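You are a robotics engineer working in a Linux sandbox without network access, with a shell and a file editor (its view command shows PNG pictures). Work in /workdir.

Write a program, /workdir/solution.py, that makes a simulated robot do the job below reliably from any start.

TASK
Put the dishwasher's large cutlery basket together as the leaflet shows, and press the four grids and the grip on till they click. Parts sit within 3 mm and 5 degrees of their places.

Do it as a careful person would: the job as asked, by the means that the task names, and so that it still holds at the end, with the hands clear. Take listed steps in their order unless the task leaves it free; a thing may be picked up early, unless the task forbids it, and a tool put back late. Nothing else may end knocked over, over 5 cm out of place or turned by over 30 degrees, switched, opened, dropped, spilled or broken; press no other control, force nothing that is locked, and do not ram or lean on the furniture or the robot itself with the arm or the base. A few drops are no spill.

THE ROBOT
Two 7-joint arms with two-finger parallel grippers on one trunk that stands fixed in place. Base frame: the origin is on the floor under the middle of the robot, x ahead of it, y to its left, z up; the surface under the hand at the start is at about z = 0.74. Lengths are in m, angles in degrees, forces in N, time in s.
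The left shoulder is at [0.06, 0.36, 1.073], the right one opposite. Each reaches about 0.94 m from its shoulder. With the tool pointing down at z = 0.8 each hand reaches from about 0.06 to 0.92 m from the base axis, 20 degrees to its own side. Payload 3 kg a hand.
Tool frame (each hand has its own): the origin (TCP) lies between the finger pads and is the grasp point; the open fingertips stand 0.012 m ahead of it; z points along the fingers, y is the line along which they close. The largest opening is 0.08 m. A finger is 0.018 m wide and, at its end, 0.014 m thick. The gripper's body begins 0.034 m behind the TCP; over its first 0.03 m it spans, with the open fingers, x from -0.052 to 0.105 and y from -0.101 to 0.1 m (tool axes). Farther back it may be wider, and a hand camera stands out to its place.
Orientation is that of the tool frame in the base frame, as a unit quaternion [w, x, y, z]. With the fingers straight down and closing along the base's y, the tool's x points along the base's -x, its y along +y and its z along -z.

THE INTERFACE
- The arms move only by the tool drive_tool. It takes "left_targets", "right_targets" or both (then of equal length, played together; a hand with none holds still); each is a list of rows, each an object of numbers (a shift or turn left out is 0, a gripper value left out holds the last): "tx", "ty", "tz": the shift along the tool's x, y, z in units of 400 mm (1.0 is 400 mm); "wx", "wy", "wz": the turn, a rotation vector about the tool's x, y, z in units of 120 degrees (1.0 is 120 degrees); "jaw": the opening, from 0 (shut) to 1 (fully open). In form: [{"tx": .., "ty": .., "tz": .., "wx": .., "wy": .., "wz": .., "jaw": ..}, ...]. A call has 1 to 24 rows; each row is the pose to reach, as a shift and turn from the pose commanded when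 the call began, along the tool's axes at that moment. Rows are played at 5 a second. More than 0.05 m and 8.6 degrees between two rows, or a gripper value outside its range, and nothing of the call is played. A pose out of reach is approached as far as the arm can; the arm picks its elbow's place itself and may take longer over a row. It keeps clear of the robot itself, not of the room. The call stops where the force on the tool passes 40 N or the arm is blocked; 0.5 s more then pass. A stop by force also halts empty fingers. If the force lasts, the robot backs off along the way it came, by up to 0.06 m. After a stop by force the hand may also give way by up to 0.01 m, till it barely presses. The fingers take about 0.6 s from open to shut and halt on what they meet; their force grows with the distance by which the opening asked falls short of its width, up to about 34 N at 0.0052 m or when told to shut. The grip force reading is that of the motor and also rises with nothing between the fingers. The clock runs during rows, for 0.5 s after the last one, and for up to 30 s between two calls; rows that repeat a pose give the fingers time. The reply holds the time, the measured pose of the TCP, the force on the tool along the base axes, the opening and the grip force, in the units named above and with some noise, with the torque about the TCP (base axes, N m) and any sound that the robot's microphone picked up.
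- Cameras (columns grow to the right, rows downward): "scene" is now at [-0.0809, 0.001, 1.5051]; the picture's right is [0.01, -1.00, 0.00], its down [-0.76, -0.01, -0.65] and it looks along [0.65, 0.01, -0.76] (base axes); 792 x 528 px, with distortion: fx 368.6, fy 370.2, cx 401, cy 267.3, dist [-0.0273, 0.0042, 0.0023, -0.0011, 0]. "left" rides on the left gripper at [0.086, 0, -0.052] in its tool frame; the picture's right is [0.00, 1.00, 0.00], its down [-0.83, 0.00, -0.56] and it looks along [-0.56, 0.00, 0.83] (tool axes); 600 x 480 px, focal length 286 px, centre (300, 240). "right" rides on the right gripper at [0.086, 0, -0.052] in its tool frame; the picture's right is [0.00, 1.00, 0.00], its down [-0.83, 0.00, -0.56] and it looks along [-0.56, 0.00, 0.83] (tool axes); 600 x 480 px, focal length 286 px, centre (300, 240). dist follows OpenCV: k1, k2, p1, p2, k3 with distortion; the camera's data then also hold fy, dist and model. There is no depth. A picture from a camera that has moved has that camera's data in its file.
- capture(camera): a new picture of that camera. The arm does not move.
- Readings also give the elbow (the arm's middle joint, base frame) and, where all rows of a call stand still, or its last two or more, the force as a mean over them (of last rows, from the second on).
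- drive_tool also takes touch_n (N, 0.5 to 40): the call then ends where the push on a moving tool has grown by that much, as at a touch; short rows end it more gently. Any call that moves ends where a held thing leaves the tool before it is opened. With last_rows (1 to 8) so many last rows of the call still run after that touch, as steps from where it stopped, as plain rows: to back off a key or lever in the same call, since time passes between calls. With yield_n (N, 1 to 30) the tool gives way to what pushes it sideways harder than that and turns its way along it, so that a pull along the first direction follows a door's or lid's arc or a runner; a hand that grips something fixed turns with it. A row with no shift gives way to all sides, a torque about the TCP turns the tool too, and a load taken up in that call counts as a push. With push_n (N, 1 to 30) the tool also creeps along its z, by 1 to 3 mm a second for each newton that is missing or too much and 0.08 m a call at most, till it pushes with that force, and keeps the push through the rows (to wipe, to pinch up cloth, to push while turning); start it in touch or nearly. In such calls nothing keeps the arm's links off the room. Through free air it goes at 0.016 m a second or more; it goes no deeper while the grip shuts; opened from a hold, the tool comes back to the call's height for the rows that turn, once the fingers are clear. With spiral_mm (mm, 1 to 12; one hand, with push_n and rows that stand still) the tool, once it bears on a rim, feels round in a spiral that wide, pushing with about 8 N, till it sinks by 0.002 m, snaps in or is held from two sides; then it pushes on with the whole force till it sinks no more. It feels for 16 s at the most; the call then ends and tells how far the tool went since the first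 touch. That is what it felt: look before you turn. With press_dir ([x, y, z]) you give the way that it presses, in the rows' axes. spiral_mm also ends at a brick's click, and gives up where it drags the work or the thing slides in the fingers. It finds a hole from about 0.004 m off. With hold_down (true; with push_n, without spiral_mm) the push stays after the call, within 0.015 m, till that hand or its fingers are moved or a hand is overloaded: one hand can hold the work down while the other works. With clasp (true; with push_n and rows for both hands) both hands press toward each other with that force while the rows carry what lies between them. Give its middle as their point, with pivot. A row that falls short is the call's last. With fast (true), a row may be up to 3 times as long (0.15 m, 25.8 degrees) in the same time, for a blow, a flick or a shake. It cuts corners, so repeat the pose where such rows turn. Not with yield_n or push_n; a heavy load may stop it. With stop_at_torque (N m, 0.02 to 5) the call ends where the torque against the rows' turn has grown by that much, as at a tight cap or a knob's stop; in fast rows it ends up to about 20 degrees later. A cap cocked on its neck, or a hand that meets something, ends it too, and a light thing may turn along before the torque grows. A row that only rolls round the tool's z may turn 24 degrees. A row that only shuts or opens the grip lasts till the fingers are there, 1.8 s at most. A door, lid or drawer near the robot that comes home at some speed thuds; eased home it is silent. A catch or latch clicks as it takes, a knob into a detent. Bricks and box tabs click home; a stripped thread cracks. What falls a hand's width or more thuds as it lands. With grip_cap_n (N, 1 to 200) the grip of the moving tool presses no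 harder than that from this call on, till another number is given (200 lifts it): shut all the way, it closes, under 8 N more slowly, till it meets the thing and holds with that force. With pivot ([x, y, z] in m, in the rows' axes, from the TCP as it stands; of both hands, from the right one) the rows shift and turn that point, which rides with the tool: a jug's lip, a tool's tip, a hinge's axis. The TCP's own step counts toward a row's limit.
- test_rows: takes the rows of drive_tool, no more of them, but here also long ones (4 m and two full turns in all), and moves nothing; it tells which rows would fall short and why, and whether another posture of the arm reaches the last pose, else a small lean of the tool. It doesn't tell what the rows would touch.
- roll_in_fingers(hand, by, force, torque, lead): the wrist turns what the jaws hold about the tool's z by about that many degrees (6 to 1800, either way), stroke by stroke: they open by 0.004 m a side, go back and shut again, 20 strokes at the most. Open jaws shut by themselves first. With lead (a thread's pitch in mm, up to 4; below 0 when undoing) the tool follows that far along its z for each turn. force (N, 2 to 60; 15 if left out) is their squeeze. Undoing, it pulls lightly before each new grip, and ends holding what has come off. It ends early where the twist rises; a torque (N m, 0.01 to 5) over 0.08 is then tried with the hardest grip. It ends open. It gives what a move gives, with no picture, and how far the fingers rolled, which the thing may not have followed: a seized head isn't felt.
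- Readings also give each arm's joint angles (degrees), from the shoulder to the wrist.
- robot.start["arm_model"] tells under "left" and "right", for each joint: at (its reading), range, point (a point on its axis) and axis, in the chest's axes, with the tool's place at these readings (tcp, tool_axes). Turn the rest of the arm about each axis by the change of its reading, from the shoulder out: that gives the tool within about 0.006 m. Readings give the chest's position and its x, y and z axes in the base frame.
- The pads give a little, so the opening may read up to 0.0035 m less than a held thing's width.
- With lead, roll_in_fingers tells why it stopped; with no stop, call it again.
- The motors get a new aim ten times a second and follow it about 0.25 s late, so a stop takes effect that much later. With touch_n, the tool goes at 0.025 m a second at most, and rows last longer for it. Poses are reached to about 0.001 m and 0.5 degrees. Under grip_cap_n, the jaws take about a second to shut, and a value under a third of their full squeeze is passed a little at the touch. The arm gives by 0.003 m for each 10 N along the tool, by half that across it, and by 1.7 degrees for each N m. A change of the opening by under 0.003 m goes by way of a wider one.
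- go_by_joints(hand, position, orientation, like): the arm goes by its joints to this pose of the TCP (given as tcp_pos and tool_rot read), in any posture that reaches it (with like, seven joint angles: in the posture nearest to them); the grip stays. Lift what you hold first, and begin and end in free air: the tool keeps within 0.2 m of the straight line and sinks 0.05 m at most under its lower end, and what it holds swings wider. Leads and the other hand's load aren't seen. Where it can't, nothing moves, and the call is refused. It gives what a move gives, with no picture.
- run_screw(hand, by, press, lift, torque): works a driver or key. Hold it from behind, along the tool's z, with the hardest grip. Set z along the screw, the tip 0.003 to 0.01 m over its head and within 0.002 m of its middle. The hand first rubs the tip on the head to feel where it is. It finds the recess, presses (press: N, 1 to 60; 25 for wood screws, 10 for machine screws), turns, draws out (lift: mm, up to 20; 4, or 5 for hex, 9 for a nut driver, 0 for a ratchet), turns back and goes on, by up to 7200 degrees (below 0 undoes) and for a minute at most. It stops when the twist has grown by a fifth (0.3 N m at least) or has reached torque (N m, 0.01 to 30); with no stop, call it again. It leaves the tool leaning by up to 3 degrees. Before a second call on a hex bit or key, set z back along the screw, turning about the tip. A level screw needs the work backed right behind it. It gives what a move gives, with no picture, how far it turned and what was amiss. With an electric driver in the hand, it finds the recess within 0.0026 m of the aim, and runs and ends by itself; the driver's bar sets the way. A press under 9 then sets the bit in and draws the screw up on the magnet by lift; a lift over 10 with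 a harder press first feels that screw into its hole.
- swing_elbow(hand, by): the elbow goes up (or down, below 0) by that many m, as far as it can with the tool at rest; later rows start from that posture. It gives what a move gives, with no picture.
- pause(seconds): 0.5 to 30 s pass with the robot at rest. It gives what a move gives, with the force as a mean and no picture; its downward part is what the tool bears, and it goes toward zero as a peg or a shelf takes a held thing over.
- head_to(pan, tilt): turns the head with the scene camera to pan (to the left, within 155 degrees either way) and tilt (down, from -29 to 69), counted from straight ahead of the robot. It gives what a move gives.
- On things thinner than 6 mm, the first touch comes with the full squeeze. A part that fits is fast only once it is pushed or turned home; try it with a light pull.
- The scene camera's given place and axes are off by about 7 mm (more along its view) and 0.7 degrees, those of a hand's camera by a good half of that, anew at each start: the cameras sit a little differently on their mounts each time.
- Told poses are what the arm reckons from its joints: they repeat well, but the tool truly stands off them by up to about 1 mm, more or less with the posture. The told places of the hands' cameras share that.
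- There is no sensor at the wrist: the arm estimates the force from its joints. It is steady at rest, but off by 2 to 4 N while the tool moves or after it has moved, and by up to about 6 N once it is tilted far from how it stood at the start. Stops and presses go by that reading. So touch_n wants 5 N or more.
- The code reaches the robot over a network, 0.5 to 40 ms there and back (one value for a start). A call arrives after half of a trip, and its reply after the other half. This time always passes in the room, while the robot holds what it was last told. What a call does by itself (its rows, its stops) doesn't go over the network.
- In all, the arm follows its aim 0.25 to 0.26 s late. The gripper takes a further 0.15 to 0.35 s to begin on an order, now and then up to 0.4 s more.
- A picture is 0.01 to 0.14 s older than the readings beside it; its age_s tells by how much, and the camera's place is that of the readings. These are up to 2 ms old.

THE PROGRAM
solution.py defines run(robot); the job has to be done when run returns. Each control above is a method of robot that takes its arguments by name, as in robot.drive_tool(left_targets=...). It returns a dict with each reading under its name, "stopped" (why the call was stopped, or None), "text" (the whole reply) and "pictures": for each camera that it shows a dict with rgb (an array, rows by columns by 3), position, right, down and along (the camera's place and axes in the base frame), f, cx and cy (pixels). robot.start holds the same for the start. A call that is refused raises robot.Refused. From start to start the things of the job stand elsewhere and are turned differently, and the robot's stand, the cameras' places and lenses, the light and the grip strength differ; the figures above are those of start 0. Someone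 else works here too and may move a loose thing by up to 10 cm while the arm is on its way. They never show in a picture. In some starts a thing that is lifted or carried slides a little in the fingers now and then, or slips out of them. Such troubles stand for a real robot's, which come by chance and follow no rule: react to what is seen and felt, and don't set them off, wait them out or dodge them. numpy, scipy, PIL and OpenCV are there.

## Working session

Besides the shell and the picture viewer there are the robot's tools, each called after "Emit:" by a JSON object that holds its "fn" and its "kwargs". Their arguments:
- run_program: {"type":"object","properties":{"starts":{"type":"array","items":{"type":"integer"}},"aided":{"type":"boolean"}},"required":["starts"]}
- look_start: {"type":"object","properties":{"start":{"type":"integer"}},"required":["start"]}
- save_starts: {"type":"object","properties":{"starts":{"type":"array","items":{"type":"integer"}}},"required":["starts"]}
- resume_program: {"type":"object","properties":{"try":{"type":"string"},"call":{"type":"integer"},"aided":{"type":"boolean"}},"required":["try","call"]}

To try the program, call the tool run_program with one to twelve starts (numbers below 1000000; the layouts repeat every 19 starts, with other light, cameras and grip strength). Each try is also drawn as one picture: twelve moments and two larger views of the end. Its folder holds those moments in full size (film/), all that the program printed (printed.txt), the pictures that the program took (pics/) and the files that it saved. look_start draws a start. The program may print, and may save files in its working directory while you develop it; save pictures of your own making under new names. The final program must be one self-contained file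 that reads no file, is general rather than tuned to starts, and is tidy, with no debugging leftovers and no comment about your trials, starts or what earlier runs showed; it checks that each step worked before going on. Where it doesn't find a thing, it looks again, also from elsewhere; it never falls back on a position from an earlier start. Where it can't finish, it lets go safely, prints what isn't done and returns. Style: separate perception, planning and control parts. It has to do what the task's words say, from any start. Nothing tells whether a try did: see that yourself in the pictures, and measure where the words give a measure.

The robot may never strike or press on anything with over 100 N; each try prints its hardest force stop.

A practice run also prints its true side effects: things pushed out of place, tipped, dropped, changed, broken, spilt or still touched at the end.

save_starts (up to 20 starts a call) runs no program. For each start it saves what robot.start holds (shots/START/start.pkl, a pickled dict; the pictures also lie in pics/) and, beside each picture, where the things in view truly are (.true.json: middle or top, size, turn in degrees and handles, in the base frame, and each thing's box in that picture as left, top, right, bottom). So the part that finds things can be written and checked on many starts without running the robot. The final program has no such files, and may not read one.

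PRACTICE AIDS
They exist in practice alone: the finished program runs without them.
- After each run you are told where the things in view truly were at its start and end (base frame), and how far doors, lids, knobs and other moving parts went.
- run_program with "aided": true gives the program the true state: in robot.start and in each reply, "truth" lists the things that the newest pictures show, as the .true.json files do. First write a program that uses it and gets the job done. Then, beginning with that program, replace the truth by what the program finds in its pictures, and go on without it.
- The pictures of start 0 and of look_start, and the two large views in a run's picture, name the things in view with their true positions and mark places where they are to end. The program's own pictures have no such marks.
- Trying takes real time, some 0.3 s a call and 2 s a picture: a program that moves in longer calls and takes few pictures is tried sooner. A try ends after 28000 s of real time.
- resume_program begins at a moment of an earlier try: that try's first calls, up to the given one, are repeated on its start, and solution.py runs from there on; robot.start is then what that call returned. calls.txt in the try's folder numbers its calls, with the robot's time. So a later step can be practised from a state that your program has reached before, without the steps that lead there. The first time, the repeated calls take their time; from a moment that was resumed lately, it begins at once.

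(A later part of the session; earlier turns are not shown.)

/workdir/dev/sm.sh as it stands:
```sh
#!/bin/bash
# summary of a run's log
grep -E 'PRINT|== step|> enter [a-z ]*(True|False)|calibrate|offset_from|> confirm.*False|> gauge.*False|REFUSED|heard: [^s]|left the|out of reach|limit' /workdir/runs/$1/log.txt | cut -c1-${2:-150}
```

Emit:
{"fn": "run_program", "kwargs": {"starts": [41,43,44,45,46,47,49,50,51,53,54,55], "aided": true}}

```text
start 41: the program ran to its end; ended at 611 s after 308 calls; force stops 0; side effects: none; picture: runs/016_start41/film.png
truly, at the start (base frame, m): large cutlery basket middle [0.622, 0.019, 0.786], turned -36.0 degrees; handle wall middle [0.593, 0.387, 0.808], turned -91.0 degrees; small divider middle [0.689, 0.44, 0.788], turned -91.0 degrees; small divider middle [0.687, 0.33, 0.788], turned -91.0 degrees; small divider middle [0.784, 0.438, 0.788], turned -91.0 degrees; small divider middle [0.782, 0.328, 0.788], turned -91.0 degrees; spoon grid middle [0.547, -0.191, 0.755], turned 58.0 degrees; spoon grid middle [0.663, -0.278, 0.757], turned 133.0 degrees; spoon grid middle [0.718, -0.458, 0.757], turned -163.0 degrees; spoon grid middle [0.593, -0.391, 0.756], turned 135.0 degrees; handle grip middle [0.83, -0.349, 0.752], turned -149.0 degrees; parts tray middle [0.698, 0.385, 0.754], turned -91.0 degrees; parts tray middle [0.706, -0.366, 0.746], turned -95.0 degrees
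truly, at the end (base frame, m): large cutlery basket middle [0.62, 0.02, 0.786], turned -36.0 degrees; handle wall middle [0.62, 0.02, 0.808], turned -36.0 degrees; small divider middle [0.572, 0.016, 0.788], turned -126.0 degrees; small divider middle [0.669, 0.023, 0.788], turned -126.0 degrees; small divider middle [0.609, 0.067, 0.788], turned 54.0 degrees; small divider middle [0.632, -0.028, 0.788], turned -126.0 degrees; spoon grid middle [0.661, -0.049, 0.838], turned 143.0 degrees; spoon grid middle [0.542, 0.038, 0.838], turned 144.0 degrees; spoon grid middle [0.698, 0.002, 0.838], turned -36.0 degrees; spoon grid middle [0.579, 0.088, 0.838], turned 144.0 degrees; handle grip middle [0.62, 0.02, 0.87], turned 144.0 degrees
truly, parts that move: teal mailer left inner wall turns from 90 (shut) to 0 (open) degrees: 0 at the start, 0 to 0 on the way, 0 at the end
Trying again: the fingers didn't close on the grid.
Trying again: a grid isn't where it was.
The basket is put together.
calls 308 pics 67 sim 611 real 1365 cpu 243 blocked 0

start 43: the program ran to its end; ended at 531 s after 311 calls; force stops 0; side effects: none; picture: runs/016_start43/film.png
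truly, at the start (base frame, m): large cutlery basket middle [0.463, 0.021, 0.786], turned -24.0 degrees; handle wall middle [0.566, 0.428, 0.808], turned -97.0 degrees; small divider middle [0.668, 0.471, 0.788], turned -97.0 degrees; small divider middle [0.653, 0.362, 0.788], turned -97.0 degrees; small divider middle [0.762, 0.458, 0.788], turned -97.0 degrees; small divider middle [0.748, 0.349, 0.788], turned -97.0 degrees; spoon grid middle [0.688, -0.338, 0.756], turned 164.0 degrees; spoon grid middle [0.756, -0.205, 0.758], turned 152.0 degrees; spoon grid middle [0.646, -0.169, 0.755], turned -141.0 degrees; spoon grid middle [0.72, -0.463, 0.758], turned -145.0 degrees; handle grip middle [0.581, -0.354, 0.752], turned 155.0 degrees; parts tray middle [0.671, 0.415, 0.754], turned -97.0 degrees; parts tray middle [0.683, -0.334, 0.746], turned -91.0 degrees
truly, at the end (base frame, m): large cutlery basket middle [0.465, 0.02, 0.786], turned -24.0 degrees; handle wall middle [0.465, 0.02, 0.808], turned 157.0 degrees; small divider middle [0.512, 0.034, 0.788], turned 67.0 degrees; small divider middle [0.419, 0.005, 0.788], turned -114.0 degrees; small divider middle [0.486, -0.024, 0.788], turned 66.0 degrees; small divider middle [0.443, 0.063, 0.788], turned -113.0 degrees; spoon grid middle [0.52, -0.039, 0.838], turned -23.0 degrees; spoon grid middle [0.385, 0.02, 0.838], turned 157.0 degrees; spoon grid middle [0.545, 0.019, 0.838], turned -24.0 degrees; spoon grid middle [0.41, 0.078, 0.838], turned 156.0 degrees; handle grip middle [0.465, 0.02, 0.87], turned 157.0 degrees; dish soap bar middle [0.605, -0.7, 0.748], turned -87.0 degrees
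Trying again: the fingers didn't close on the grid.
Trying again: a grid isn't where it was.
The basket is put together.
calls 311 pics 68 sim 531 real 1174 cpu 156 blocked 0

start 44: the program ran to its end; ended at 504 s after 313 calls; force stops 0; side effects: none; picture: runs/016_start44/film.png
truly, at the start (base frame, m): large cutlery basket middle [0.535, 0.018, 0.786], turned -152.0 degrees; handle wall middle [0.577, 0.362, 0.808], turned -88.0 degrees; small divider middle [0.671, 0.42, 0.788], turned -88.0 degrees; small divider middle [0.674, 0.311, 0.788], turned -88.0 degrees; small divider middle [0.766, 0.424, 0.788], turned -88.0 degrees; small divider middle [0.769, 0.314, 0.788], turned -88.0 degrees; spoon grid middle [0.513, -0.317, 0.755], turned 47.0 degrees; spoon grid middle [0.578, -0.154, 0.752], turned 128.0 degrees; spoon grid middle [0.689, -0.458, 0.756], turned -100.0 degrees; spoon grid middle [0.728, -0.064, 0.752], turned -7.0 degrees; handle grip middle [0.607, -0.375, 0.752], turned 145.0 degrees; parts tray middle [0.703, -0.401, 0.746], turned -100.0 degrees; parts tray middle [0.682, 0.366, 0.754], turned -88.0 degrees
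truly, at the end (base frame, m): large cutlery basket middle [0.532, 0.019, 0.786], turned -152.0 degrees; handle wall middle [0.532, 0.019, 0.808], turned 28.0 degrees; small divider middle [0.58, 0.009, 0.788], turned -61.0 degrees; small divider middle [0.55, 0.064, 0.788], turned -62.0 degrees; small divider middle [0.485, 0.029, 0.788], turned -62.0 degrees; small divider middle [0.515, -0.027, 0.788], turned -62.0 degrees; spoon grid middle [0.483, -0.044, 0.838], turned 28.0 degrees; spoon grid middle [0.582, 0.082, 0.838], turned 29.0 degrees; spoon grid middle [0.612, 0.026, 0.838], turned -151.0 degrees; spoon grid middle [0.453, 0.011, 0.838], turned 29.0 degrees; handle grip middle [0.532, 0.019, 0.87], turned -152.0 degrees
Trying again: the divider slipped out of the left hand.
The basket is put together.
calls 313 pics 69 sim 504 real 1120 cpu 138 blocked 0

start 45: the program ran to its end; ended at 541 s after 310 calls; force stops 0; side effects: none; picture: runs/016_start45/film.png
truly, at the start (base frame, m): large cutlery basket middle [0.65, -0.012, 0.786], turned -119.0 degrees; handle wall middle [0.582, 0.38, 0.808], turned -94.0 degrees; small divider middle [0.681, 0.428, 0.788], turned -94.0 degrees; small divider middle [0.673, 0.318, 0.788], turned -94.0 degrees; small divider middle [0.776, 0.421, 0.788], turned -94.0 degrees; small divider middle [0.768, 0.312, 0.788], turned -94.0 degrees; spoon grid middle [0.796, -0.296, 0.756], turned 4.0 degrees; spoon grid middle [0.694, -0.226, 0.755], turned -83.0 degrees; spoon grid middle [0.557, -0.323, 0.758], turned 60.0 degrees; spoon grid middle [0.604, -0.472, 0.757], turned -163.0 degrees; handle grip middle [0.696, -0.432, 0.752], turned -97.0 degrees; parts tray middle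 [0.687, 0.373, 0.754], turned -94.0 degrees; parts tray middle [0.722, -0.392, 0.746], turned -88.0 degrees
truly, at the end (base frame, m): large cutlery basket middle [0.651, -0.013, 0.786], turned -120.0 degrees; handle wall middle [0.651, -0.013, 0.808], turned -120.0 degrees; small divider middle [0.641, 0.035, 0.788], turned 151.0 degrees; small divider middle [0.66, -0.061, 0.788], turned -30.0 degrees; small divider middle [0.697, 0.003, 0.788], turned -30.0 degrees; small divider middle [0.605, -0.03, 0.788], turned -29.0 degrees; spoon grid middle [0.587, -0.062, 0.838], turned 60.0 degrees; spoon grid middle [0.66, 0.066, 0.838], turned -119.0 degrees; spoon grid middle [0.715, 0.035, 0.838], turned 61.0 degrees; spoon grid middle [0.642, -0.093, 0.838], turned -120.0 degrees; handle grip middle [0.651, -0.013, 0.87], turned -120.0 degrees
truly, parts that move: teal mailer left inner wall turns from 90 (shut) to 0 (open) degrees: 0 at the start, 0 to 0 on the way, 0 at the end
Trying again: a grid isn't where it was.
Trying again: a grid isn't where it was.
The basket is put together.
calls 310 pics 70 sim 541 real 1211 cpu 182 blocked 0

start 46: the program ran to its end; ended at 654 s after 430 calls; force stops 0; side effects: none; picture: runs/016_start46/film.png
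truly, at the start (base frame, m): large cutlery basket middle [0.702, -0.066, 0.786], turned -80.0 degrees; handle wall middle [0.634, 0.312, 0.808], turned -93.0 degrees; small divider middle [0.732, 0.362, 0.788], turned -93.0 degrees; small divider middle [0.726, 0.252, 0.788], turned -93.0 degrees; small divider middle [0.827, 0.356, 0.788], turned -93.0 degrees; small divider middle [0.821, 0.247, 0.788], turned -93.0 degrees; spoon grid middle [0.868, -0.467, 0.758], turned 5.0 degrees; spoon grid middle [0.552, -0.122, 0.752], turned -117.0 degrees; spoon grid middle [0.658, -0.521, 0.756], turned 99.0 degrees; spoon grid middle [0.544, -0.514, 0.756], turned -1.0 degrees; handle grip middle [0.502, -0.237, 0.748], turned -111.0 degrees; parts tray middle [0.739, 0.306, 0.754], turned -93.0 degrees; parts tray middle [0.726, -0.434, 0.746], turned -89.0 degrees
truly, at the end (base frame, m): large cutlery basket middle [0.704, -0.064, 0.786], turned -80.0 degrees; handle wall middle [0.704, -0.063, 0.808], turned -80.0 degrees; small divider middle [0.666, -0.033, 0.788], turned 10.0 degrees; small divider middle [0.729, -0.022, 0.788], turned 10.0 degrees; small divider middle [0.741, -0.095, 0.788], turned -170.0 degrees; small divider middle [0.679, -0.105, 0.788], turned 10.0 degrees; spoon grid middle [0.66, 0.004, 0.838], turned -80.0 degrees; spoon grid middle [0.722, 0.014, 0.838], turned -80.0 degrees; spoon grid middle [0.685, -0.142, 0.838], turned -80.0 degrees; spoon grid middle [0.747, -0.131, 0.838], turned 100.0 degrees; handle grip middle [0.704, -0.063, 0.87], turned -79.0 degrees
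truly, parts that move: door lever turns from 0 (shut) to 40 (open) degrees: -0 at the start, -0 to -0 on the way, -0 at the end; teal mailer left inner wall turns from 90 (shut) to 0 (open) degrees: 0 at the start, 0 to 0 on the way, 0 at the end
Trying again: no grid is to be seen.
Trying again: no grid is to be seen.
Trying again: no grid is to be seen.
The basket is put together.
calls 430 pics 104 sim 654 real 1368 cpu 183 blocked 0

start 47: the program ran to its end; ended at 528 s after 320 calls; force stops 0; side effects: none; picture: runs/016_start47/film.png
truly, at the start (base frame, m): large cutlery basket middle [0.644, 0.096, 0.786], turned -6.0 degrees; handle wall middle [0.607, 0.436, 0.808], turned -79.0 degrees; small divider middle [0.69, 0.508, 0.788], turned -79.0 degrees; small divider middle [0.711, 0.4, 0.788], turned -79.0 degrees; small divider middle [0.783, 0.526, 0.788], turned -79.0 degrees; small divider middle [0.804, 0.418, 0.788], turned -79.0 degrees; spoon grid middle [0.765, -0.232, 0.757], turned 77.0 degrees; spoon grid middle [0.701, -0.356, 0.756], turned 95.0 degrees; spoon grid middle [0.826, -0.405, 0.756], turned 0.0 degrees; spoon grid middle [0.607, -0.098, 0.752], turned 84.0 degrees; handle grip middle [0.441, -0.324, 0.748], turned 68.0 degrees; parts tray middle [0.71, 0.456, 0.754], turned -79.0 degrees
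truly, at the end (base frame, m): large cutlery basket middle [0.644, 0.097, 0.786], turned -7.0 degrees; handle wall middle [0.644, 0.098, 0.808], turned -7.0 degrees; small divider middle [0.604, 0.071, 0.788], turned -97.0 degrees; small divider middle [0.677, 0.062, 0.788], turned -97.0 degrees; small divider middle [0.611, 0.133, 0.788], turned -96.0 degrees; small divider middle [0.684, 0.125, 0.788], turned -97.0 degrees; spoon grid middle [0.575, 0.137, 0.838], turned -6.0 degrees; spoon grid middle [0.567, 0.074, 0.838], turned -6.0 degrees; spoon grid middle [0.714, 0.058, 0.838], turned 174.0 degrees; spoon grid middle [0.721, 0.12, 0.838], turned -6.0 degrees; handle grip middle [0.644, 0.098, 0.87], turned 174.0 degrees; dish soap bar middle [0.655, -0.65, 0.748], turned -87.0 degrees
truly, parts that move: teal mailer left inner wall turns from 90 (shut) to 0 (open) degrees: 0 at the start, 0 to 0 on the way, 0 at the end
Trying again: the fingers didn't close on the grid.
Trying again: a grid isn't where it was.
The basket is put together.
calls 320 pics 68 sim 528 real 1133 cpu 144 blocked 0

start 49: the program ran to its end; ended at 514 s after 299 calls; force stops 0; side effects: none; picture: runs/016_start49/film.png
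truly, at the start (base frame, m): large cutlery basket middle [0.463, 0.083, 0.786], turned 105.0 degrees; handle wall middle [0.549, 0.404, 0.808], turned -95.0 degrees; small divider middle [0.649, 0.451, 0.788], turned -95.0 degrees; small divider middle [0.639, 0.341, 0.788], turned -95.0 degrees; small divider middle [0.743, 0.443, 0.788], turned -95.0 degrees; small divider middle [0.734, 0.333, 0.788], turned -95.0 degrees; spoon grid middle [0.759, -0.328, 0.756], turned -80.0 degrees; spoon grid middle [0.525, -0.189, 0.758], turned -75.0 degrees; spoon grid middle [0.658, -0.412, 0.758], turned 155.0 degrees; spoon grid middle [0.451, -0.324, 0.756], turned 103.0 degrees; handle grip middle [0.741, -0.235, 0.752], turned -4.0 degrees; parts tray middle [0.631, -0.283, 0.746], turned -85.0 degrees; parts tray middle [0.654, 0.395, 0.754], turned -95.0 degrees
truly, at the end (base frame, m): large cutlery basket middle [0.463, 0.082, 0.786], turned 105.0 degrees; handle wall middle [0.462, 0.082, 0.808], turned 105.0 degrees; small divider middle [0.484, 0.126, 0.788], turned -165.0 degrees; small divider middle [0.442, 0.038, 0.788], turned 15.0 degrees; small divider middle [0.423, 0.109, 0.788], turned -165.0 degrees; small divider middle [0.503, 0.054, 0.788], turned 15.0 degrees; spoon grid middle [0.414, 0.145, 0.838], turned -75.0 degrees; spoon grid middle [0.451, 0.002, 0.838], turned -75.0 degrees; spoon grid middle [0.512, 0.018, 0.838], turned -75.0 degrees; spoon grid middle [0.474, 0.161, 0.838], turned 104.0 degrees; handle grip middle [0.462, 0.082, 0.87], turned 105.0 degrees; dish soap bar middle [0.605, -0.7, 0.748], turned -87.0 degrees
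The basket is put together.
calls 299 pics 65 sim 514 real 1122 cpu 147 blocked 0

start 50: the program ran to its end; ended at 827 s after 365 calls; force stops 0; side effects: none; picture: runs/016_start50/film.png
truly, at the start (base frame, m): large cutlery basket middle [0.75, 0.207, 0.786], turned -68.0 degrees; handle wall middle [0.625, 0.528, 0.808], turned -96.0 degrees; small divider middle [0.724, 0.573, 0.788], turned -96.0 degrees; small divider middle [0.714, 0.464, 0.788], turned -96.0 degrees; small divider middle [0.819, 0.564, 0.788], turned -96.0 degrees; small divider middle [0.808, 0.454, 0.788], turned -96.0 degrees; spoon grid middle [0.81, -0.175, 0.756], turned 104.0 degrees; spoon grid middle [0.894, -0.284, 0.757], turned -166.0 degrees; spoon grid middle [0.538, -0.073, 0.752], turned -109.0 degrees; spoon grid middle [0.677, -0.329, 0.758], turned 97.0 degrees; handle grip middle [0.803, -0.037, 0.748], turned -92.0 degrees; parts tray middle [0.775, -0.225, 0.746], turned -90.0 degrees
truly, at the end (base frame, m): large cutlery basket middle [0.75, 0.207, 0.786], turned -68.0 degrees; handle wall middle [0.75, 0.207, 0.808], turned 112.0 degrees; small divider middle [0.793, 0.184, 0.788], turned -158.0 degrees; small divider middle [0.735, 0.16, 0.788], turned -157.0 degrees; small divider middle [0.707, 0.229, 0.788], turned -158.0 degrees; small divider middle [0.765, 0.253, 0.788], turned -158.0 degrees; spoon grid middle [0.751, 0.287, 0.838], turned -68.0 degrees; spoon grid middle [0.894, -0.284, 0.757], turned -166.0 degrees; spoon grid middle [0.807, 0.15, 0.838], turned -68.0 degrees; spoon grid middle [0.748, 0.126, 0.838], turned -67.0 degrees; handle grip middle [0.803, -0.037, 0.748], turned -92.0 degrees
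truly, parts that move: teal mailer left inner wall turns from 90 (shut) to 0 (open) degrees: 0 at the start, 0 to 0 on the way, 0 at the end
Trying again: a grid isn't where it was.
Trying again: a grid isn't where it was.
Trying again: a grid isn't where it was.
Trying again: a grid isn't where it was.
Trying again: a grid isn't where it was.
Trying again: a grid isn't where it was.
Trying again: a grid isn't where it was.
Not fitted: grid, grip (a grid isn't where it was).
calls 365 pics 81 sim 827 real 1671 cpu 307 blocked 3

start 51: the program ran to its end; ended at 490 s after 304 calls; force stops 0; side effects: none; picture: runs/016_start51/film.png
truly, at the start (base frame, m): large cutlery basket middle [0.596, 0.09, 0.786], turned -8.0 degrees; handle wall middle [0.568, 0.478, 0.808], turned -94.0 degrees; small divider middle [0.666, 0.526, 0.788], turned -94.0 degrees; small divider middle [0.659, 0.416, 0.788], turned -94.0 degrees; small divider middle [0.761, 0.52, 0.788], turned -94.0 degrees; small divider middle [0.754, 0.41, 0.788], turned -94.0 degrees; spoon grid middle [0.575, -0.126, 0.755], turned -62.0 degrees; spoon grid middle [0.678, -0.057, 0.752], turned 7.0 degrees; spoon grid middle [0.759, -0.367, 0.756], turned -112.0 degrees; spoon grid middle [0.582, -0.441, 0.756], turned 179.0 degrees; handle grip middle [0.559, -0.328, 0.752], turned -167.0 degrees; parts tray middle [0.673, -0.295, 0.746], turned -90.0 degrees; parts tray middle [0.672, 0.471, 0.754], turned -94.0 degrees; cutlery basket leaflet middle [0.894, 0.08, 0.873], turned -88.0 degrees
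truly, at the end (base frame, m): large cutlery basket middle [0.596, 0.09, 0.786], turned -8.0 degrees; handle wall middle [0.596, 0.09, 0.808], turned 172.0 degrees; small divider middle [0.637, 0.116, 0.788], turned 81.0 degrees; small divider middle [0.555, 0.064, 0.788], turned -98.0 degrees; small divider middle [0.628, 0.054, 0.788], turned 82.0 degrees; small divider middle [0.564, 0.127, 0.788], turned -98.0 degrees; spoon grid middle [0.665, 0.049, 0.838], turned 172.0 degrees; spoon grid middle [0.519, 0.07, 0.838], turned -8.0 degrees; spoon grid middle [0.528, 0.132, 0.838], turned 172.0 degrees; spoon grid middle [0.674, 0.111, 0.838], turned -8.0 degrees; handle grip middle [0.596, 0.09, 0.87], turned 172.0 degrees; dish soap bar middle [0.605, -0.65, 0.748], turned -87.0 degrees; parts tray middle [0.671, 0.471, 0.754], turned -94.0 degrees
truly, parts that move: door lever turns from 0 (shut) to 40 (open) degrees: -0 at the start, -0 to -0 on the way, -0 at the end; teal mailer left inner wall turns from 90 (shut) to 0 (open) degrees: 0 at the start, 0 to 0 on the way, 0 at the end
The basket is put together.
calls 304 pics 65 sim 490 real 1069 cpu 121 blocked 0

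start 53: the program ran to its end; ended at 571 s after 330 calls; force stops 0; side effects: none; picture: runs/016_start53/film.png
truly, at the start (base frame, m): large cutlery basket middle [0.654, 0.111, 0.786], turned -98.0 degrees; handle wall middle [0.599, 0.456, 0.808], turned -81.0 degrees; small divider middle [0.684, 0.525, 0.788], turned -81.0 degrees; small divider middle [0.702, 0.417, 0.788], turned -81.0 degrees; small divider middle [0.778, 0.54, 0.788], turned -81.0 degrees; small divider middle [0.796, 0.432, 0.788], turned -81.0 degrees; spoon grid middle [0.59, -0.261, 0.756], turned 15.0 degrees; spoon grid middle [0.475, 0.097, 0.752], turned 43.0 degrees; spoon grid middle [0.642, -0.134, 0.756], turned -78.0 degrees; spoon grid middle [0.599, -0.349, 0.756], turned -87.0 degrees; handle grip middle [0.802, -0.352, 0.752], turned -156.0 degrees; parts tray middle [0.691, -0.287, 0.746], turned -87.0 degrees; cutlery basket leaflet middle [0.92, 0.075, 0.873], turned -90.0 degrees
truly, at the end (base frame, m): large cutlery basket middle [0.652, 0.11, 0.786], turned -97.0 degrees; handle wall middle [0.652, 0.11, 0.808], turned -97.0 degrees; small divider middle [0.625, 0.15, 0.788], turned -7.0 degrees; small divider middle [0.679, 0.069, 0.788], turned -7.0 degrees; small divider middle [0.688, 0.143, 0.788], turned -7.0 degrees; small divider middle [0.616, 0.077, 0.788], turned -6.0 degrees; spoon grid middle [0.674, 0.033, 0.838], turned 83.0 degrees; spoon grid middle [0.63, 0.187, 0.838], turned -97.0 degrees; spoon grid middle [0.612, 0.04, 0.838], turned -97.0 degrees; spoon grid middle [0.692, 0.179, 0.838], turned 83.0 degrees; handle grip middle [0.652, 0.11, 0.87], turned -97.0 degrees; dish soap bar middle [0.605, -0.65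, 0.748], turned -87.0 degrees
truly, parts that move: door lever turns from 0 (shut) to 40 (open) degrees: -0 at the start, -0 to -0 on the way, -0 at the end; teal mailer left inner wall turns from 90 (shut) to 0 (open) degrees: 0 at the start, 0 to 0 on the way, 0 at the end
The basket is put together.
calls 330 pics 72 sim 571 real 1274 cpu 174 blocked 0

start 54: the program ran to its end; ended at 508 s after 297 calls; force stops 0; side effects: none; picture: runs/016_start54/film.png
truly, at the start (base frame, m): large cutlery basket middle [0.504, 0.062, 0.786], turned -149.0 degrees; handle wall middle [0.603, 0.337, 0.808], turned -87.0 degrees; small divider middle [0.695, 0.397, 0.788], turned -87.0 degrees; small divider middle [0.701, 0.287, 0.788], turned -87.0 degrees; small divider middle [0.789, 0.402, 0.788], turned -87.0 degrees; small divider middle [0.795, 0.292, 0.788], turned -87.0 degrees; spoon grid middle [0.618, -0.506, 0.758], turned 142.0 degrees; spoon grid middle [0.651, -0.191, 0.752], turned 177.0 degrees; spoon grid middle [0.799, -0.426, 0.757], turned 165.0 degrees; spoon grid middle [0.417, -0.19, 0.752], turned -162.0 degrees; handle grip middle [0.596, -0.345, 0.752], turned 132.0 degrees; parts tray middle [0.708, 0.343, 0.754], turned -87.0 degrees; parts tray middle [0.675, -0.375, 0.746], turned -90.0 degrees
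truly, at the end (base frame, m): large cutlery basket middle [0.505, 0.062, 0.786], turned -150.0 degrees; handle wall middle [0.505, 0.062, 0.808], turned 30.0 degrees; small divider middle [0.521, 0.108, 0.788], turned -60.0 degrees; small divider middle [0.489, 0.016, 0.788], turned -60.0 degrees; small divider middle [0.553, 0.053, 0.788], turned -60.0 degrees; small divider middle [0.457, 0.071, 0.788], turned -60.0 degrees; spoon grid middle [0.553, 0.126, 0.838], turned -150.0 degrees; spoon grid middle [0.584, 0.071, 0.838], turned -150.0 degrees; spoon grid middle [0.425, 0.052, 0.838], turned -150.0 degrees; spoon grid middle [0.457, -0.003, 0.838], turned -149.0 degrees; handle grip middle [0.505, 0.062, 0.87], turned -149.0 degrees
truly, parts that move: door lever turns from 0 (shut) to 40 (open) degrees: -0 at the start, -0 to -0 on the way, -0 at the end; teal mailer left inner wall turns from 90 (shut) to 0 (open) degrees: 0 at the start, 0 to 0 on the way, 0 at the end
The basket is put together.
calls 297 pics 65 sim 508 real 1156 cpu 159 blocked 0

start 55: the program ran to its end; ended at 526 s after 290 calls; force stops 0; side effects: none; picture: runs/016_start55/film.png
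truly, at the start (base frame, m): large cutlery basket middle [0.442, 0.047, 0.786], turned 101.0 degrees; handle wall middle [0.549, 0.483, 0.808], turned -102.0 degrees; small divider middle [0.653, 0.516, 0.788], turned -102.0 degrees; small divider middle [0.63, 0.409, 0.788], turned -102.0 degrees; small divider middle [0.746, 0.497, 0.788], turned -102.0 degrees; small divider middle [0.723, 0.389, 0.788], turned -102.0 degrees; spoon grid middle [0.756, -0.05, 0.752], turned -177.0 degrees; spoon grid middle [0.641, 0.068, 0.752], turned 50.0 degrees; spoon grid middle [0.714, -0.24, 0.757], turned -154.0 degrees; spoon grid middle [0.558, -0.331, 0.757], turned -139.0 degrees; handle grip middle [0.772, -0.399, 0.752], turned 15.0 degrees; parts tray middle [0.651, 0.461, 0.754], turned -102.0 degrees; parts tray middle [0.691, -0.319, 0.746], turned -107.0 degrees; cutlery basket leaflet middle [0.92, 0.075, 0.873], turned -90.0 degrees
truly, at the end (base frame, m): large cutlery basket middle [0.443, 0.046, 0.786], turned 102.0 degrees; handle wall middle [0.443, 0.046, 0.808], turned 102.0 degrees; small divider middle [0.482, 0.016, 0.788], turned -168.0 degrees; small divider middle [0.467, 0.089, 0.788], turned -168.0 degrees; small divider middle [0.42, 0.003, 0.788], turned -168.0 degrees; small divider middle [0.405, 0.076, 0.788], turned -168.0 degrees; spoon grid middle [0.397, 0.112, 0.838], turned -78.0 degrees; spoon grid middle [0.489, -0.02, 0.838], turned 101.0 degrees; spoon grid middle [0.427, -0.033, 0.838], turned -79.0 degrees; spoon grid middle [0.459, 0.125, 0.838], turned -79.0 degrees; handle grip middle [0.443, 0.046, 0.87], turned 102.0 degrees; dish soap bar middle [0.605, -0.65, 0.748], turned -87.0 degrees; parts tray middle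 [0.651, 0.461, 0.754], turned -102.0 degrees
The basket is put together.
calls 290 pics 64 sim 526 real 1191 cpu 177 blocked 0
```

```bash
cd /workdir/runs; for r in 41 43 47; do echo "#### $r"; grep -B14 -A12 "didn't close" 016_start$r/log.txt | cut -c1-150 | grep -v track; done; echo "#### 44";  grep -B8 -A14 "slipped" 016_start44/log.txt | cut -c1-230
```

```text
#### 41
== step 8 grid call 242 real 1193 cpu 215
   244 r t=513 n=13 p=[ 562.5 -277.7  941.7] y=0 l=5 F=[ 1. -1.  0.] g=79.6  [-30   3  39  -5  34]
   245 pic right
  > confirm 0.4s True grid [ 663.  -278.   741.9] yaw 132.7 lean 1.3 err [ 0.1 -0.3 -2.6] 0.7
   247 r t=516 n=8 p=[ 662.8 -278.6  828.5] y=-48 l=2 F=[-0. -1. -0.] g=79.6  [-17  34  24 -20  37]
   248 pic right
  > confirm 0.8s True grid [ 661.3 -278.3  744. ] yaw 132.8 lean 1.3 err [-1.6 -0.6 -0.6] 0.8
   250 r t=518 n=2 p=[ 662.1 -278.4  814.7] y=-47 l=1 F=[-1.  0. -1.] g=25.2  [-16  35  23 -21  36]
   251 r t=521 n=9 p=[ 661.4 -278.9  770.4] y=-47 l=1 F=[0. 1. 0.] g=25.2 T8 [-14  41  21 -24  32]
   252 r t=522 n=1 p=[ 661.5 -278.9  770.5] y=-47 l=1 F=[0. 1. 0.] g=0.0  [-14  41  21 -24  32]
   253 r t=523 n=1 p=[ 661.5 -278.9  770.5] y=-47 l=1 F=[ 1.  1. -0.] g=16.0  [-14  41  21 -24  32]
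   254 r t=524 n=3 p=[ 660.8 -278.7  829.7] y=-47 l=1 F=[-0. -1.  0.] g=16.0  [-16  33  24 -20  37]
PRINT Trying again: the fingers didn't close on the grid.
== step 8 grid call 254 real 1212 cpu 217
   256 r t=526 n=8 p=[ 563.  -278.2  945.3] y=0 l=5 F=[ 0. -1. -0.] g=80.0  [-32   3  41  -5  35]
   257 pic right
  > confirm 0.4s False grid [ 661.3 -278.3  744. ] yaw 132.8 lean 1.3 err [52.4 46.4  0.4] 2.8
  > detect 0.8s grid
        grid [ 609.1 -325.7  741.6] yaw 130.7 lean 0.5 err [ 0.1 -0.6 -1.9] 0.7
PRINT Trying again: a grid isn't where it was.
== step 8 grid call 257 real 1216 cpu 218
   259 r t=529 n=4 p=[ 510.2 -325.5  942.4] y=-0 l=5 F=[ 1. -1.  1.] g=80.0  [-32  -8  37   8  33]
   260 pic right
#### 43
   198 r t=378 n=24 p=[ 621.8 -163.8  938.5] y=-1 l=3 F=[ 0. -0. -1.] g=79.6  [13 16  7 -4 42]
   199 r t=381 n=11 p=[ 654.4 -245.3  942.1] y=-70 l=5 F=[-1. -2. -1.] g=79.6  [18 18 -6 -4 47]
   200 pic right
  > confirm 0.3s True grid [ 688.6 -338.3  741.1] yaw 164.7 lean 0.1 err [ 0.6 -0.4 -2.4] 0.7
   202 r t=384 n=9 p=[ 687.9 -339.5  827.7] y=-15 l=0 F=[0. 0. 0.] g=79.6  [-2 34  4 -3 37]
   203 pic right
  > confirm 0.6s True grid [ 688.6 -337.8  742. ] yaw 164.7 lean 0.2 err [ 0.5  0.2 -1.5] 0.7
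   205 r t=386 n=2 p=[ 688.7 -337.1  812.7] y=-16 l=0 F=[-0. -0.  0.] g=24.6  [-1 35  3 -3 35]
   206 r t=388 n=9 p=[ 688.8 -337.9  767.9] y=-16 l=0 F=[-1. -0. -0.] g=24.6 T8 [-1 41  3 -4 31]
   207 r t=389 n=1 p=[ 688.9 -337.9  767.9] y=-16 l=0 F=[-1.  0. -0.] g=0.0  [-1 41  3 -4 32]
   208 r t=390 n=1 p=[ 688.9 -338.   767.9] y=-16 l=0 F=[-2.  1. -0.] g=15.9  [-1 41  3 -4 32]
   209 r t=391 n=3 p=[ 688.  -337.8  827.9] y=-16 l=0 F=[-2.  0.  1.] g=15.9  [-1 34  3 -3 37]
PRINT Trying again: the fingers didn't close on the grid.
== step 6 grid call 209 real 927 cpu 138
   211 r t=394 n=9 p=[ 653.8 -244.9  942.4] y=-70 l=5 F=[ 1. -1.  0.] g=79.8  [19 18 -7 -4 46]
   212 pic right
  > confirm 0.3s False grid [ 688.6 -337.8  742. ] yaw 164.7 lean 0.2 err [  9.5 -62.8  -1.5] -2.3
  > detect 0.5s grid
        grid [ 678.4 -275.4  741.8] yaw 167.4 lean 0.3 err [-0.6 -0.5 -1.7] 0.4
PRINT Trying again: a grid isn't where it was.
== step 6 grid call 212 real 934 cpu 138
   214 r t=396 n=3 p=[ 629.8 -190.   942.9] y=-60 l=5 F=[1. 0. 0.] g=79.8  [22 16 -4 -5 46]
   215 pic right
#### 47
== step 7 grid call 228 real 904 cpu 120
   230 r t=397 n=23 p=[ 681.3 -282.3  942.9] y=30 l=5 F=[2. 1. 0.] g=79.4  [-9 21 16 -5 43]
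   231 pic right
  > confirm 0.3s True grid [ 763.7 -231.6  743.8] yaw 77.0 lean 1.6 err [-1.2  0.  -0.7] 0.0
   233 r t=399 n=8 p=[ 763.5 -232.8  829.2] y=77 l=1 F=[-0.  2. -0.] g=79.4  [ -7  49  21 -19  50]
   234 pic right
  > confirm 0.6s True grid [ 764.  -231.5  743.4] yaw 76.9 lean 1.6 err [-1.   0.2 -1.1] -0.1
   236 r t=401 n=2 p=[ 764.6 -232.4  814.2] y=77 l=2 F=[ 0. -0.  0.] g=24.8  [ -6  50  21 -19  49]
   237 r t=404 n=9 p=[ 764.5 -231.6  769.8] y=77 l=2 F=[ 2. -2.  2.] g=24.8 T8 [ -5  55  19 -20  46]
   238 r t=405 n=1 p=[ 764.5 -231.6  769.8] y=77 l=2 F=[ 2. -2.  1.] g=0.0  [ -5  55  19 -20  46]
   239 r t=406 n=1 p=[ 764.5 -231.6  769.8] y=77 l=2 F=[ 2. -2.  1.] g=16.1  [ -5  55  19 -20  46]
   240 r t=407 n=3 p=[ 764.2 -231.7  830. ] y=77 l=2 F=[ 0. -0.  1.] g=16.1  [ -7  49  21 -19  49]
PRINT Trying again: the fingers didn't close on the grid.
== step 7 grid call 240 real 925 cpu 121
   242 r t=409 n=8 p=[ 678.9 -281.5  944.3] y=30 l=5 F=[1. 0. 0.] g=80.0  [-10  20  17  -6  43]
   243 pic right
  > confirm 0.4s False grid [ 764.  -231.5  743.4] yaw 76.9 lean 1.6 err [77.   9.2 -0.1] 2.9
  > detect 0.5s grid
        grid [ 686.3 -241.5  742. ] yaw 73.7 lean 0.1 err [-0.7 -0.5 -1.5] -0.3
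PRINT Trying again: a grid isn't where it was.
== step 7 grid call 243 real 931 cpu 122
   245 r t=411 n=4 p=[ 593.7 -275.8  942.1] y=20 l=5 F=[ 0. -0.  2.] g=80.0  [-9  7 17 -3 36]
   246 pic right
#### 44
   69 l t=142 n=9 p=[675.2 311.8 885.6] y=-89 l=0 F=[ 1. -2.  1.] g=79.7  [ 128  -49 -116  -52   58]
   70 pic left
      track divider [ 0.31  0.42 -0.16  0.37 -0.26  0.24] 0.73/0.65/476
  > confirm 1.5s True divider [674.7 311.9 741.9] yaw 91.5 lean 0.1 err [ 0.8  0.9 -2.1] -0.5
   72 l t=145 n=2 p=[675.4 312.3 871.2] y=-89 l=0 F=[ 1. -2.  0.] g=23.0  [ 130  -50 -118  -54   57]
   73 l t=148 n=9 p=[675.  311.7 825.7] y=-89 l=0 F=[ 0. -2.  2.] g=23.0 T8 [ 133  -53 -123  -57   53]
   74 l t=149 n=1 p=[674.9 311.8 825.7] y=-89 l=0 F=[-0. -1.  1.] g=2.6  [ 133  -53 -123  -57   54]
   75 l t=150 n=3 p=[675.  311.2 865.3] y=-89 l=0 F=[ 1. -1.  1.] g=0.0  [ 130  -50 -119  -54   56]
PRINT Trying again: the divider slipped out of the left hand.
== step 1 divider call 75 real 408 cpu 68
   77 l t=152 n=8 p=[713.1 361.5 944.4] y=-40 l=5 F=[ 2.  1. -1.] g=79.7  [ 127  -42 -119  -41   56]
   78 pic left
      track divider [ 1.    0.42 -0.81  0.56 -0.15  1.25] 0.69/0.69/317
  > confirm 0.8s True divider [770.1 314.8 741.7] yaw 91.2 lean 0.1 err [ 1.1  0.9 -2.3] -0.8
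   80 l t=155 n=8 p=[770.1 314.8 885.4] y=-89 l=0 F=[ 0. -1.  1.] g=79.7  [ 143  -59 -122  -52   67]
   81 pic left
      track divider [ 0.49  0.61  0.56  0.14 -0.11  0.25] 0.75/0.67/493
  > confirm 1.5s True divider [769.5 315.3 742.2] yaw 91.5 lean 0.1 err [ 0.6  1.3 -1.8] -0.5
   83 l t=158 n=2 p=[769.9 315.8 870.9] y=-89 l=0 F=[ 0. -1. -0.] g=23.0  [ 143  -60 -123  -53   66]
   84 l t=160 n=9 p=[769.9 315.1 826.6] y=-89 l=0 F=[ 1. -0.  3.] g=23.0 T8 [ 144  -64 -125  -56   63]
   85 l t=162 n=1 p=[769.9 315.2 826.2] y=-89 l=0 F=[ 0. -0.  3.] g=2.4  [ 144  -64 -125  -56   63]
   86 l t=163 n=3 p=[769.3 315.3 866.3] y=-89 l=0 F=[ 0. -0. -0.] g=2.4  [ 144  -60 -124  -52   65]
   88 r t=166 n=13 p=[ 378.9 -519.7 1079.6] y=-15 l=0 F=[ 1. -0.  2.] g=79.9  [-22 -35  -4  -2  64]
```

```bash
cd /workdir/runs; ../dev/sm.sh 016_start50 130 | tail -42; sed -n '/== step 8/,$p' 016_start50/log.txt | cut -c1-140 | grep -v ' test ' | head -70
```

```text
  > enter divider False [  0.19  -0.05 -90.02   0.07   0.08   0.5 ]
  > enter divider False [  0.03   0.23 -88.03  -0.26  -0.43  -0.2 ]
  > enter divider False [  1.25  -0.34 -88.84  -0.08  -0.25  -0.15]
  > enter divider True [  0.69  -0.51 -18.26   0.01   0.11  -0.07]
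  > offset_from_seat 14.5s [ 1.12 -0.16  1.34 -0.06  0.43  0.74]
== step 3 divider call 151 real 943 cpu 204
  > enter divider True [  0.1   -0.42 -17.48   0.36  -0.2    0.25]
  > offset_from_seat 14.6s [0.73 0.43 0.6  0.15 0.16 0.71]
== step 4 divider call 175 real 1081 cpu 244
  > enter divider True [ -3.91   0.17 -17.63   0.02  -0.07  -0.01]
  > offset_from_seat 13.6s [ 0.55 -0.46  2.09 -0.54  0.05  0.19]
== step 5 grid call 201 real 1169 cpu 264
  > enter grid True [-0.02  0.4  -0.31 -0.02  0.13 -0.06]
== step 6 grid call 231 real 1275 cpu 278
  > enter grid True [-0.01  0.21  0.37  0.34  0.12 -0.28]
== step 7 grid call 256 real 1347 cpu 283
  > enter grid True [-0.04  0.18  0.14  0.02  0.32  0.24]
== step 8 grid call 297 real 1469 cpu 296
  > confirm 0.6s False grid [ 896.5 -282.6  741.9] yaw 14.2 lean 1.5 err [ 2.1  1.4 -2.6] 0.2
PRINT Trying again: a grid isn't where it was.
== step 8 grid call 304 real 1487 cpu 297
  > confirm 0.5s False grid [ 896.5 -282.   741.6] yaw 14.1 lean 1.3 err [ 2.2  2.1 -2.9] 0.1
PRINT Trying again: a grid isn't where it was.
== step 8 grid call 312 real 1511 cpu 299
  > confirm 0.6s False grid [ 896.9 -282.3  742.2] yaw 14.0 lean 1.5 err [ 2.6  1.8 -2.3] -0.0
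PRINT Trying again: a grid isn't where it was.
== step 8 grid call 320 real 1538 cpu 300
  > confirm 0.5s False grid [ 896.3 -282.   742.2] yaw 14.1 lean 1.4 err [ 2.   2.2 -2.3] 0.1
PRINT Trying again: a grid isn't where it was.
== step 8 grid call 328 real 1560 cpu 301
  > confirm 0.7s False grid [ 896.4 -282.2  742.3] yaw 14.2 lean 1.4 err [ 2.1  1.9 -2.2] 0.2
PRINT Trying again: a grid isn't where it was.
== step 8 grid call 336 real 1585 cpu 302
  > confirm 0.7s False grid [ 896.9 -283.2  741.2] yaw 14.3 lean 1.7 err [ 2.5  1.  -3.3] 0.3
PRINT Trying again: a grid isn't where it was.
== step 8 grid call 344 real 1607 cpu 304
  > confirm 0.7s False grid [ 896.7 -283.2  741.1] yaw 14.2 lean 1.6 err [ 2.4  1.  -3.4] 0.2
PRINT Trying again: a grid isn't where it was.
== step 8 grid call 352 real 1633 cpu 305
  > confirm 0.9s False grid [ 896.8 -283.2  741.3] yaw 13.9 lean 1.5 err [ 2.5  1.  -3.2] -0.1
PRINT Not fitted: grid, grip (a grid isn't where it was).
PRINT calls 365 pics 81 sim 827 real 1671 cpu 307 blocked 3
== step 8 grid call 297 real 1469 cpu 296
   299 r t=647 n=20 p=[ 838.3 -182.2  933.3] y=-60 l=10 F=[-1.  0.  2.] g=79.7  [ 33  63 -39  26  72]
   300 pic right
      track grid [ 0.42 -1.26 -0.29 -1.45  1.48 -0.64] 0.86/0.86/291
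  > confirm 0.2s True grid [ 896.5 -282.6  741.9] yaw 14.2 lean 1.5 err [ 2.1  1.4 -2.6] 0.2
   302 r t=653 n=24 p=[ 792.3 -251.   932.5] y=84 l=8 F=[-1.  0.  1.] g=79.7  [ 23  46 -18   6  66]
   303 r t=658 n=23 p=[ 895.4 -282.   830.2] y=194 l=21 F=[-0. -0.  1.] g=79.7  [ 0 64  7 -5 34]
   304 pic right
      track grid [-2.23 -2.75  0.02 -0.36  0.4  -0.28] 0.67/0.41/473
  > confirm 0.6s False grid [ 896.5 -282.6  741.9] yaw 14.2 lean 1.5 err [ 2.1  1.4 -2.6] 0.2
  > detect 0.1s grid
        grid [ 894.9 -285.9  741.7] yaw 14.0 lean 1.6 err [ 0.6 -1.7 -2.8] 0.0
PRINT Trying again: a grid isn't where it was.
== step 8 grid call 304 real 1487 cpu 297
   306 r t=664 n=24 p=[ 788.5 -247.9  932.2] y=70 l=6 F=[0. 0. 0.] g=79.7  [ 24  46 -20  10  67]
   307 r t=669 n=23 p=[ 836.8 -186.2  933.1] y=-60 l=10 F=[-0. -0. -0.] g=79.7  [ 34  63 -40  26  72]
   308 pic right
      track grid [ 2.46  3.35 -0.04  0.49 -0.1   0.13] 0.82/0.82/279
  > confirm 0.2s True grid [ 896.5 -282.   741.6] yaw 14.1 lean 1.3 err [ 2.2  2.1 -2.9] 0.1
   310 r t=675 n=24 p=[ 791.8 -252.2  932.5] y=85 l=7 F=[-0.  0.  1.] g=79.7  [ 22  45 -17   5  65]
   311 r t=680 n=23 p=[ 894.9 -282.3  830. ] y=194 l=21 F=[-0. -1.  0.] g=79.7  [ 0 64  8 -7 35]
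   312 pic right
      track grid [-2.2  -3.57 -0.19 -0.19  0.2  -0.1 ] 0.67/0.37/476
  > confirm 0.5s False grid [ 896.5 -282.   741.6] yaw 14.1 lean 1.3 err [ 2.2  2.1 -2.9] 0.1
  > detect 0.1s grid
        grid [ 895.5 -286.   742. ] yaw 14.1 lean 1.7 err [ 1.2 -1.8 -2.5] 0.1
PRINT Trying again: a grid isn't where it was.
== step 8 grid call 312 real 1511 cpu 299
   314 r t=686 n=24 p=[ 788.8 -249.3  931.7] y=70 l=6 F=[ 0. -0.  1.] g=79.7  [ 23  46 -20  10  68]
   315 r t=691 n=23 p=[ 837.7 -186.4  934.7] y=-60 l=10 F=[-1.  1.  0.] g=79.7  [ 34  62 -40  26  71]
   316 pic right
      track grid [ 2.25  3.26  0.2   0.24  0.14 -0.11] 0.86/0.86/294
  > confirm 0.2s True grid [ 896.9 -282.3  742.2] yaw 14.0 lean 1.5 err [ 2.6  1.8 -2.3] -0.0
   318 r t=697 n=24 p=[ 792.1 -251.3  933.1] y=84 l=8 F=[0. 0. 0.] g=79.7  [ 22  46 -17   5  66]
   319 r t=702 n=23 p=[ 895.4 -282.1  829.8] y=194 l=21 F=[-1. -1. -1.] g=79.7  [ 0 64  8 -6 35]
   320 pic right
      track grid [-2.49 -3.23 -0.02 -0.46 -0.07 -0.  ] 0.66/0.35/468
  > confirm 0.6s False grid [ 896.9 -282.3  742.2] yaw 14.0 lean 1.5 err [ 2.6  1.8 -2.3] -0.0
  > detect 0.1s grid
        grid [ 895.3 -286.1  742.3] yaw 14.0 lean 2.1 err [ 0.9 -1.8 -2.2] 0.0
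PRINT Trying again: a grid isn't where it was.
== step 8 grid call 320 real 1538 cpu 300
   322 r t=708 n=24 p=[ 788.8 -248.5  932.8] y=70 l=6 F=[-0.  0.  2.] g=79.7  [ 24  46 -21  10  67]
   323 r t=713 n=23 p=[ 836.7 -186.7  934.1] y=-60 l=10 F=[-0. -2.  0.] g=79.7  [ 34  62 -40  27  71]
   324 pic right
      track grid [ 1.99  3.74 -0.04  0.73  0.28  0.07] 0.85/0.85/291
  > confirm 0.3s True grid [ 896.3 -282.   742.2] yaw 14.1 lean 1.4 err [ 2.   2.2 -2.3] 0.1
   326 r t=719 n=24 p=[ 791.2 -252.2  932.7] y=85 l=8 F=[-1. -0.  1.] g=79.7  [ 22  46 -17   5  66]
   327 r t=724 n=23 p=[ 896.3 -281.1  830.5] y=194 l=21 F=[-1. -0.  0.] g=79.7  [ 1 64  6 -5 35]
   328 pic right
      track grid [-1.81 -3.15 -0.61 -0.49 -0.17 -0.02] 0.70/0.42/494
  > confirm 0.5s False grid [ 896.3 -282.   742.2] yaw 14.1 lean 1.4 err [ 2.   2.2 -2.3] 0.1
  > detect 0.1s grid
        grid [ 895.2 -285.5  741.3] yaw 14.0 lean 1.9 err [ 0.8 -1.3 -3.3] 0.0
PRINT Trying again: a grid isn't where it was.
== step 8 grid call 328 real 1560 cpu 301
   330 r t=730 n=24 p=[ 788.5 -247.8  933.2] y=70 l=6 F=[-0.  0.  1.] g=79.7  [ 23  46 -19   9  68]
   331 r t=735 n=23 p=[ 837.4 -185.8  932.3] y=-60 l=10 F=[ 1. -1.  0.] g=79.7  [ 34  62 -39  26  71]
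   332 pic right
      track grid [ 2.08  2.92  1.06  0.87 -0.04  0.12] 0.84/0.84/285
  > confirm 0.3s True grid [ 896.4 -282.2  742.3] yaw 14.2 lean 1.4 err [ 2.1  1.9 -2.2] 0.2
   334 r t=741 n=24 p=[ 791.6 -252.   931.7] y=85 l=7 F=[ 0. -0.  1.] g=79.7  [ 23  46 -19   7  65]
   335 r t=746 n=23 p=[ 896.1 -282.7  830.6] y=194 l=21 F=[-1. -1. -1.] g=79.7  [ 0 64  8 -5 35]
   336 pic right
      track grid [-2.11 -3.23 -0.59 -0.49 -0.22 -0.14] 0.68/0.37/483
  > confirm 0.7s False grid [ 896.4 -282.2  742.3] yaw 14.2 lean 1.4 err [ 2.1  1.9 -2.2] 0.2
  > detect 0.1s grid
        grid [ 895.1 -285.9  741.5] yaw 14.0 lean 1.9 err [ 0.7 -1.7 -3. ] 0.0
PRINT Trying again: a grid isn't where it was.
== step 8 grid call 336 real 1585 cpu 302
```

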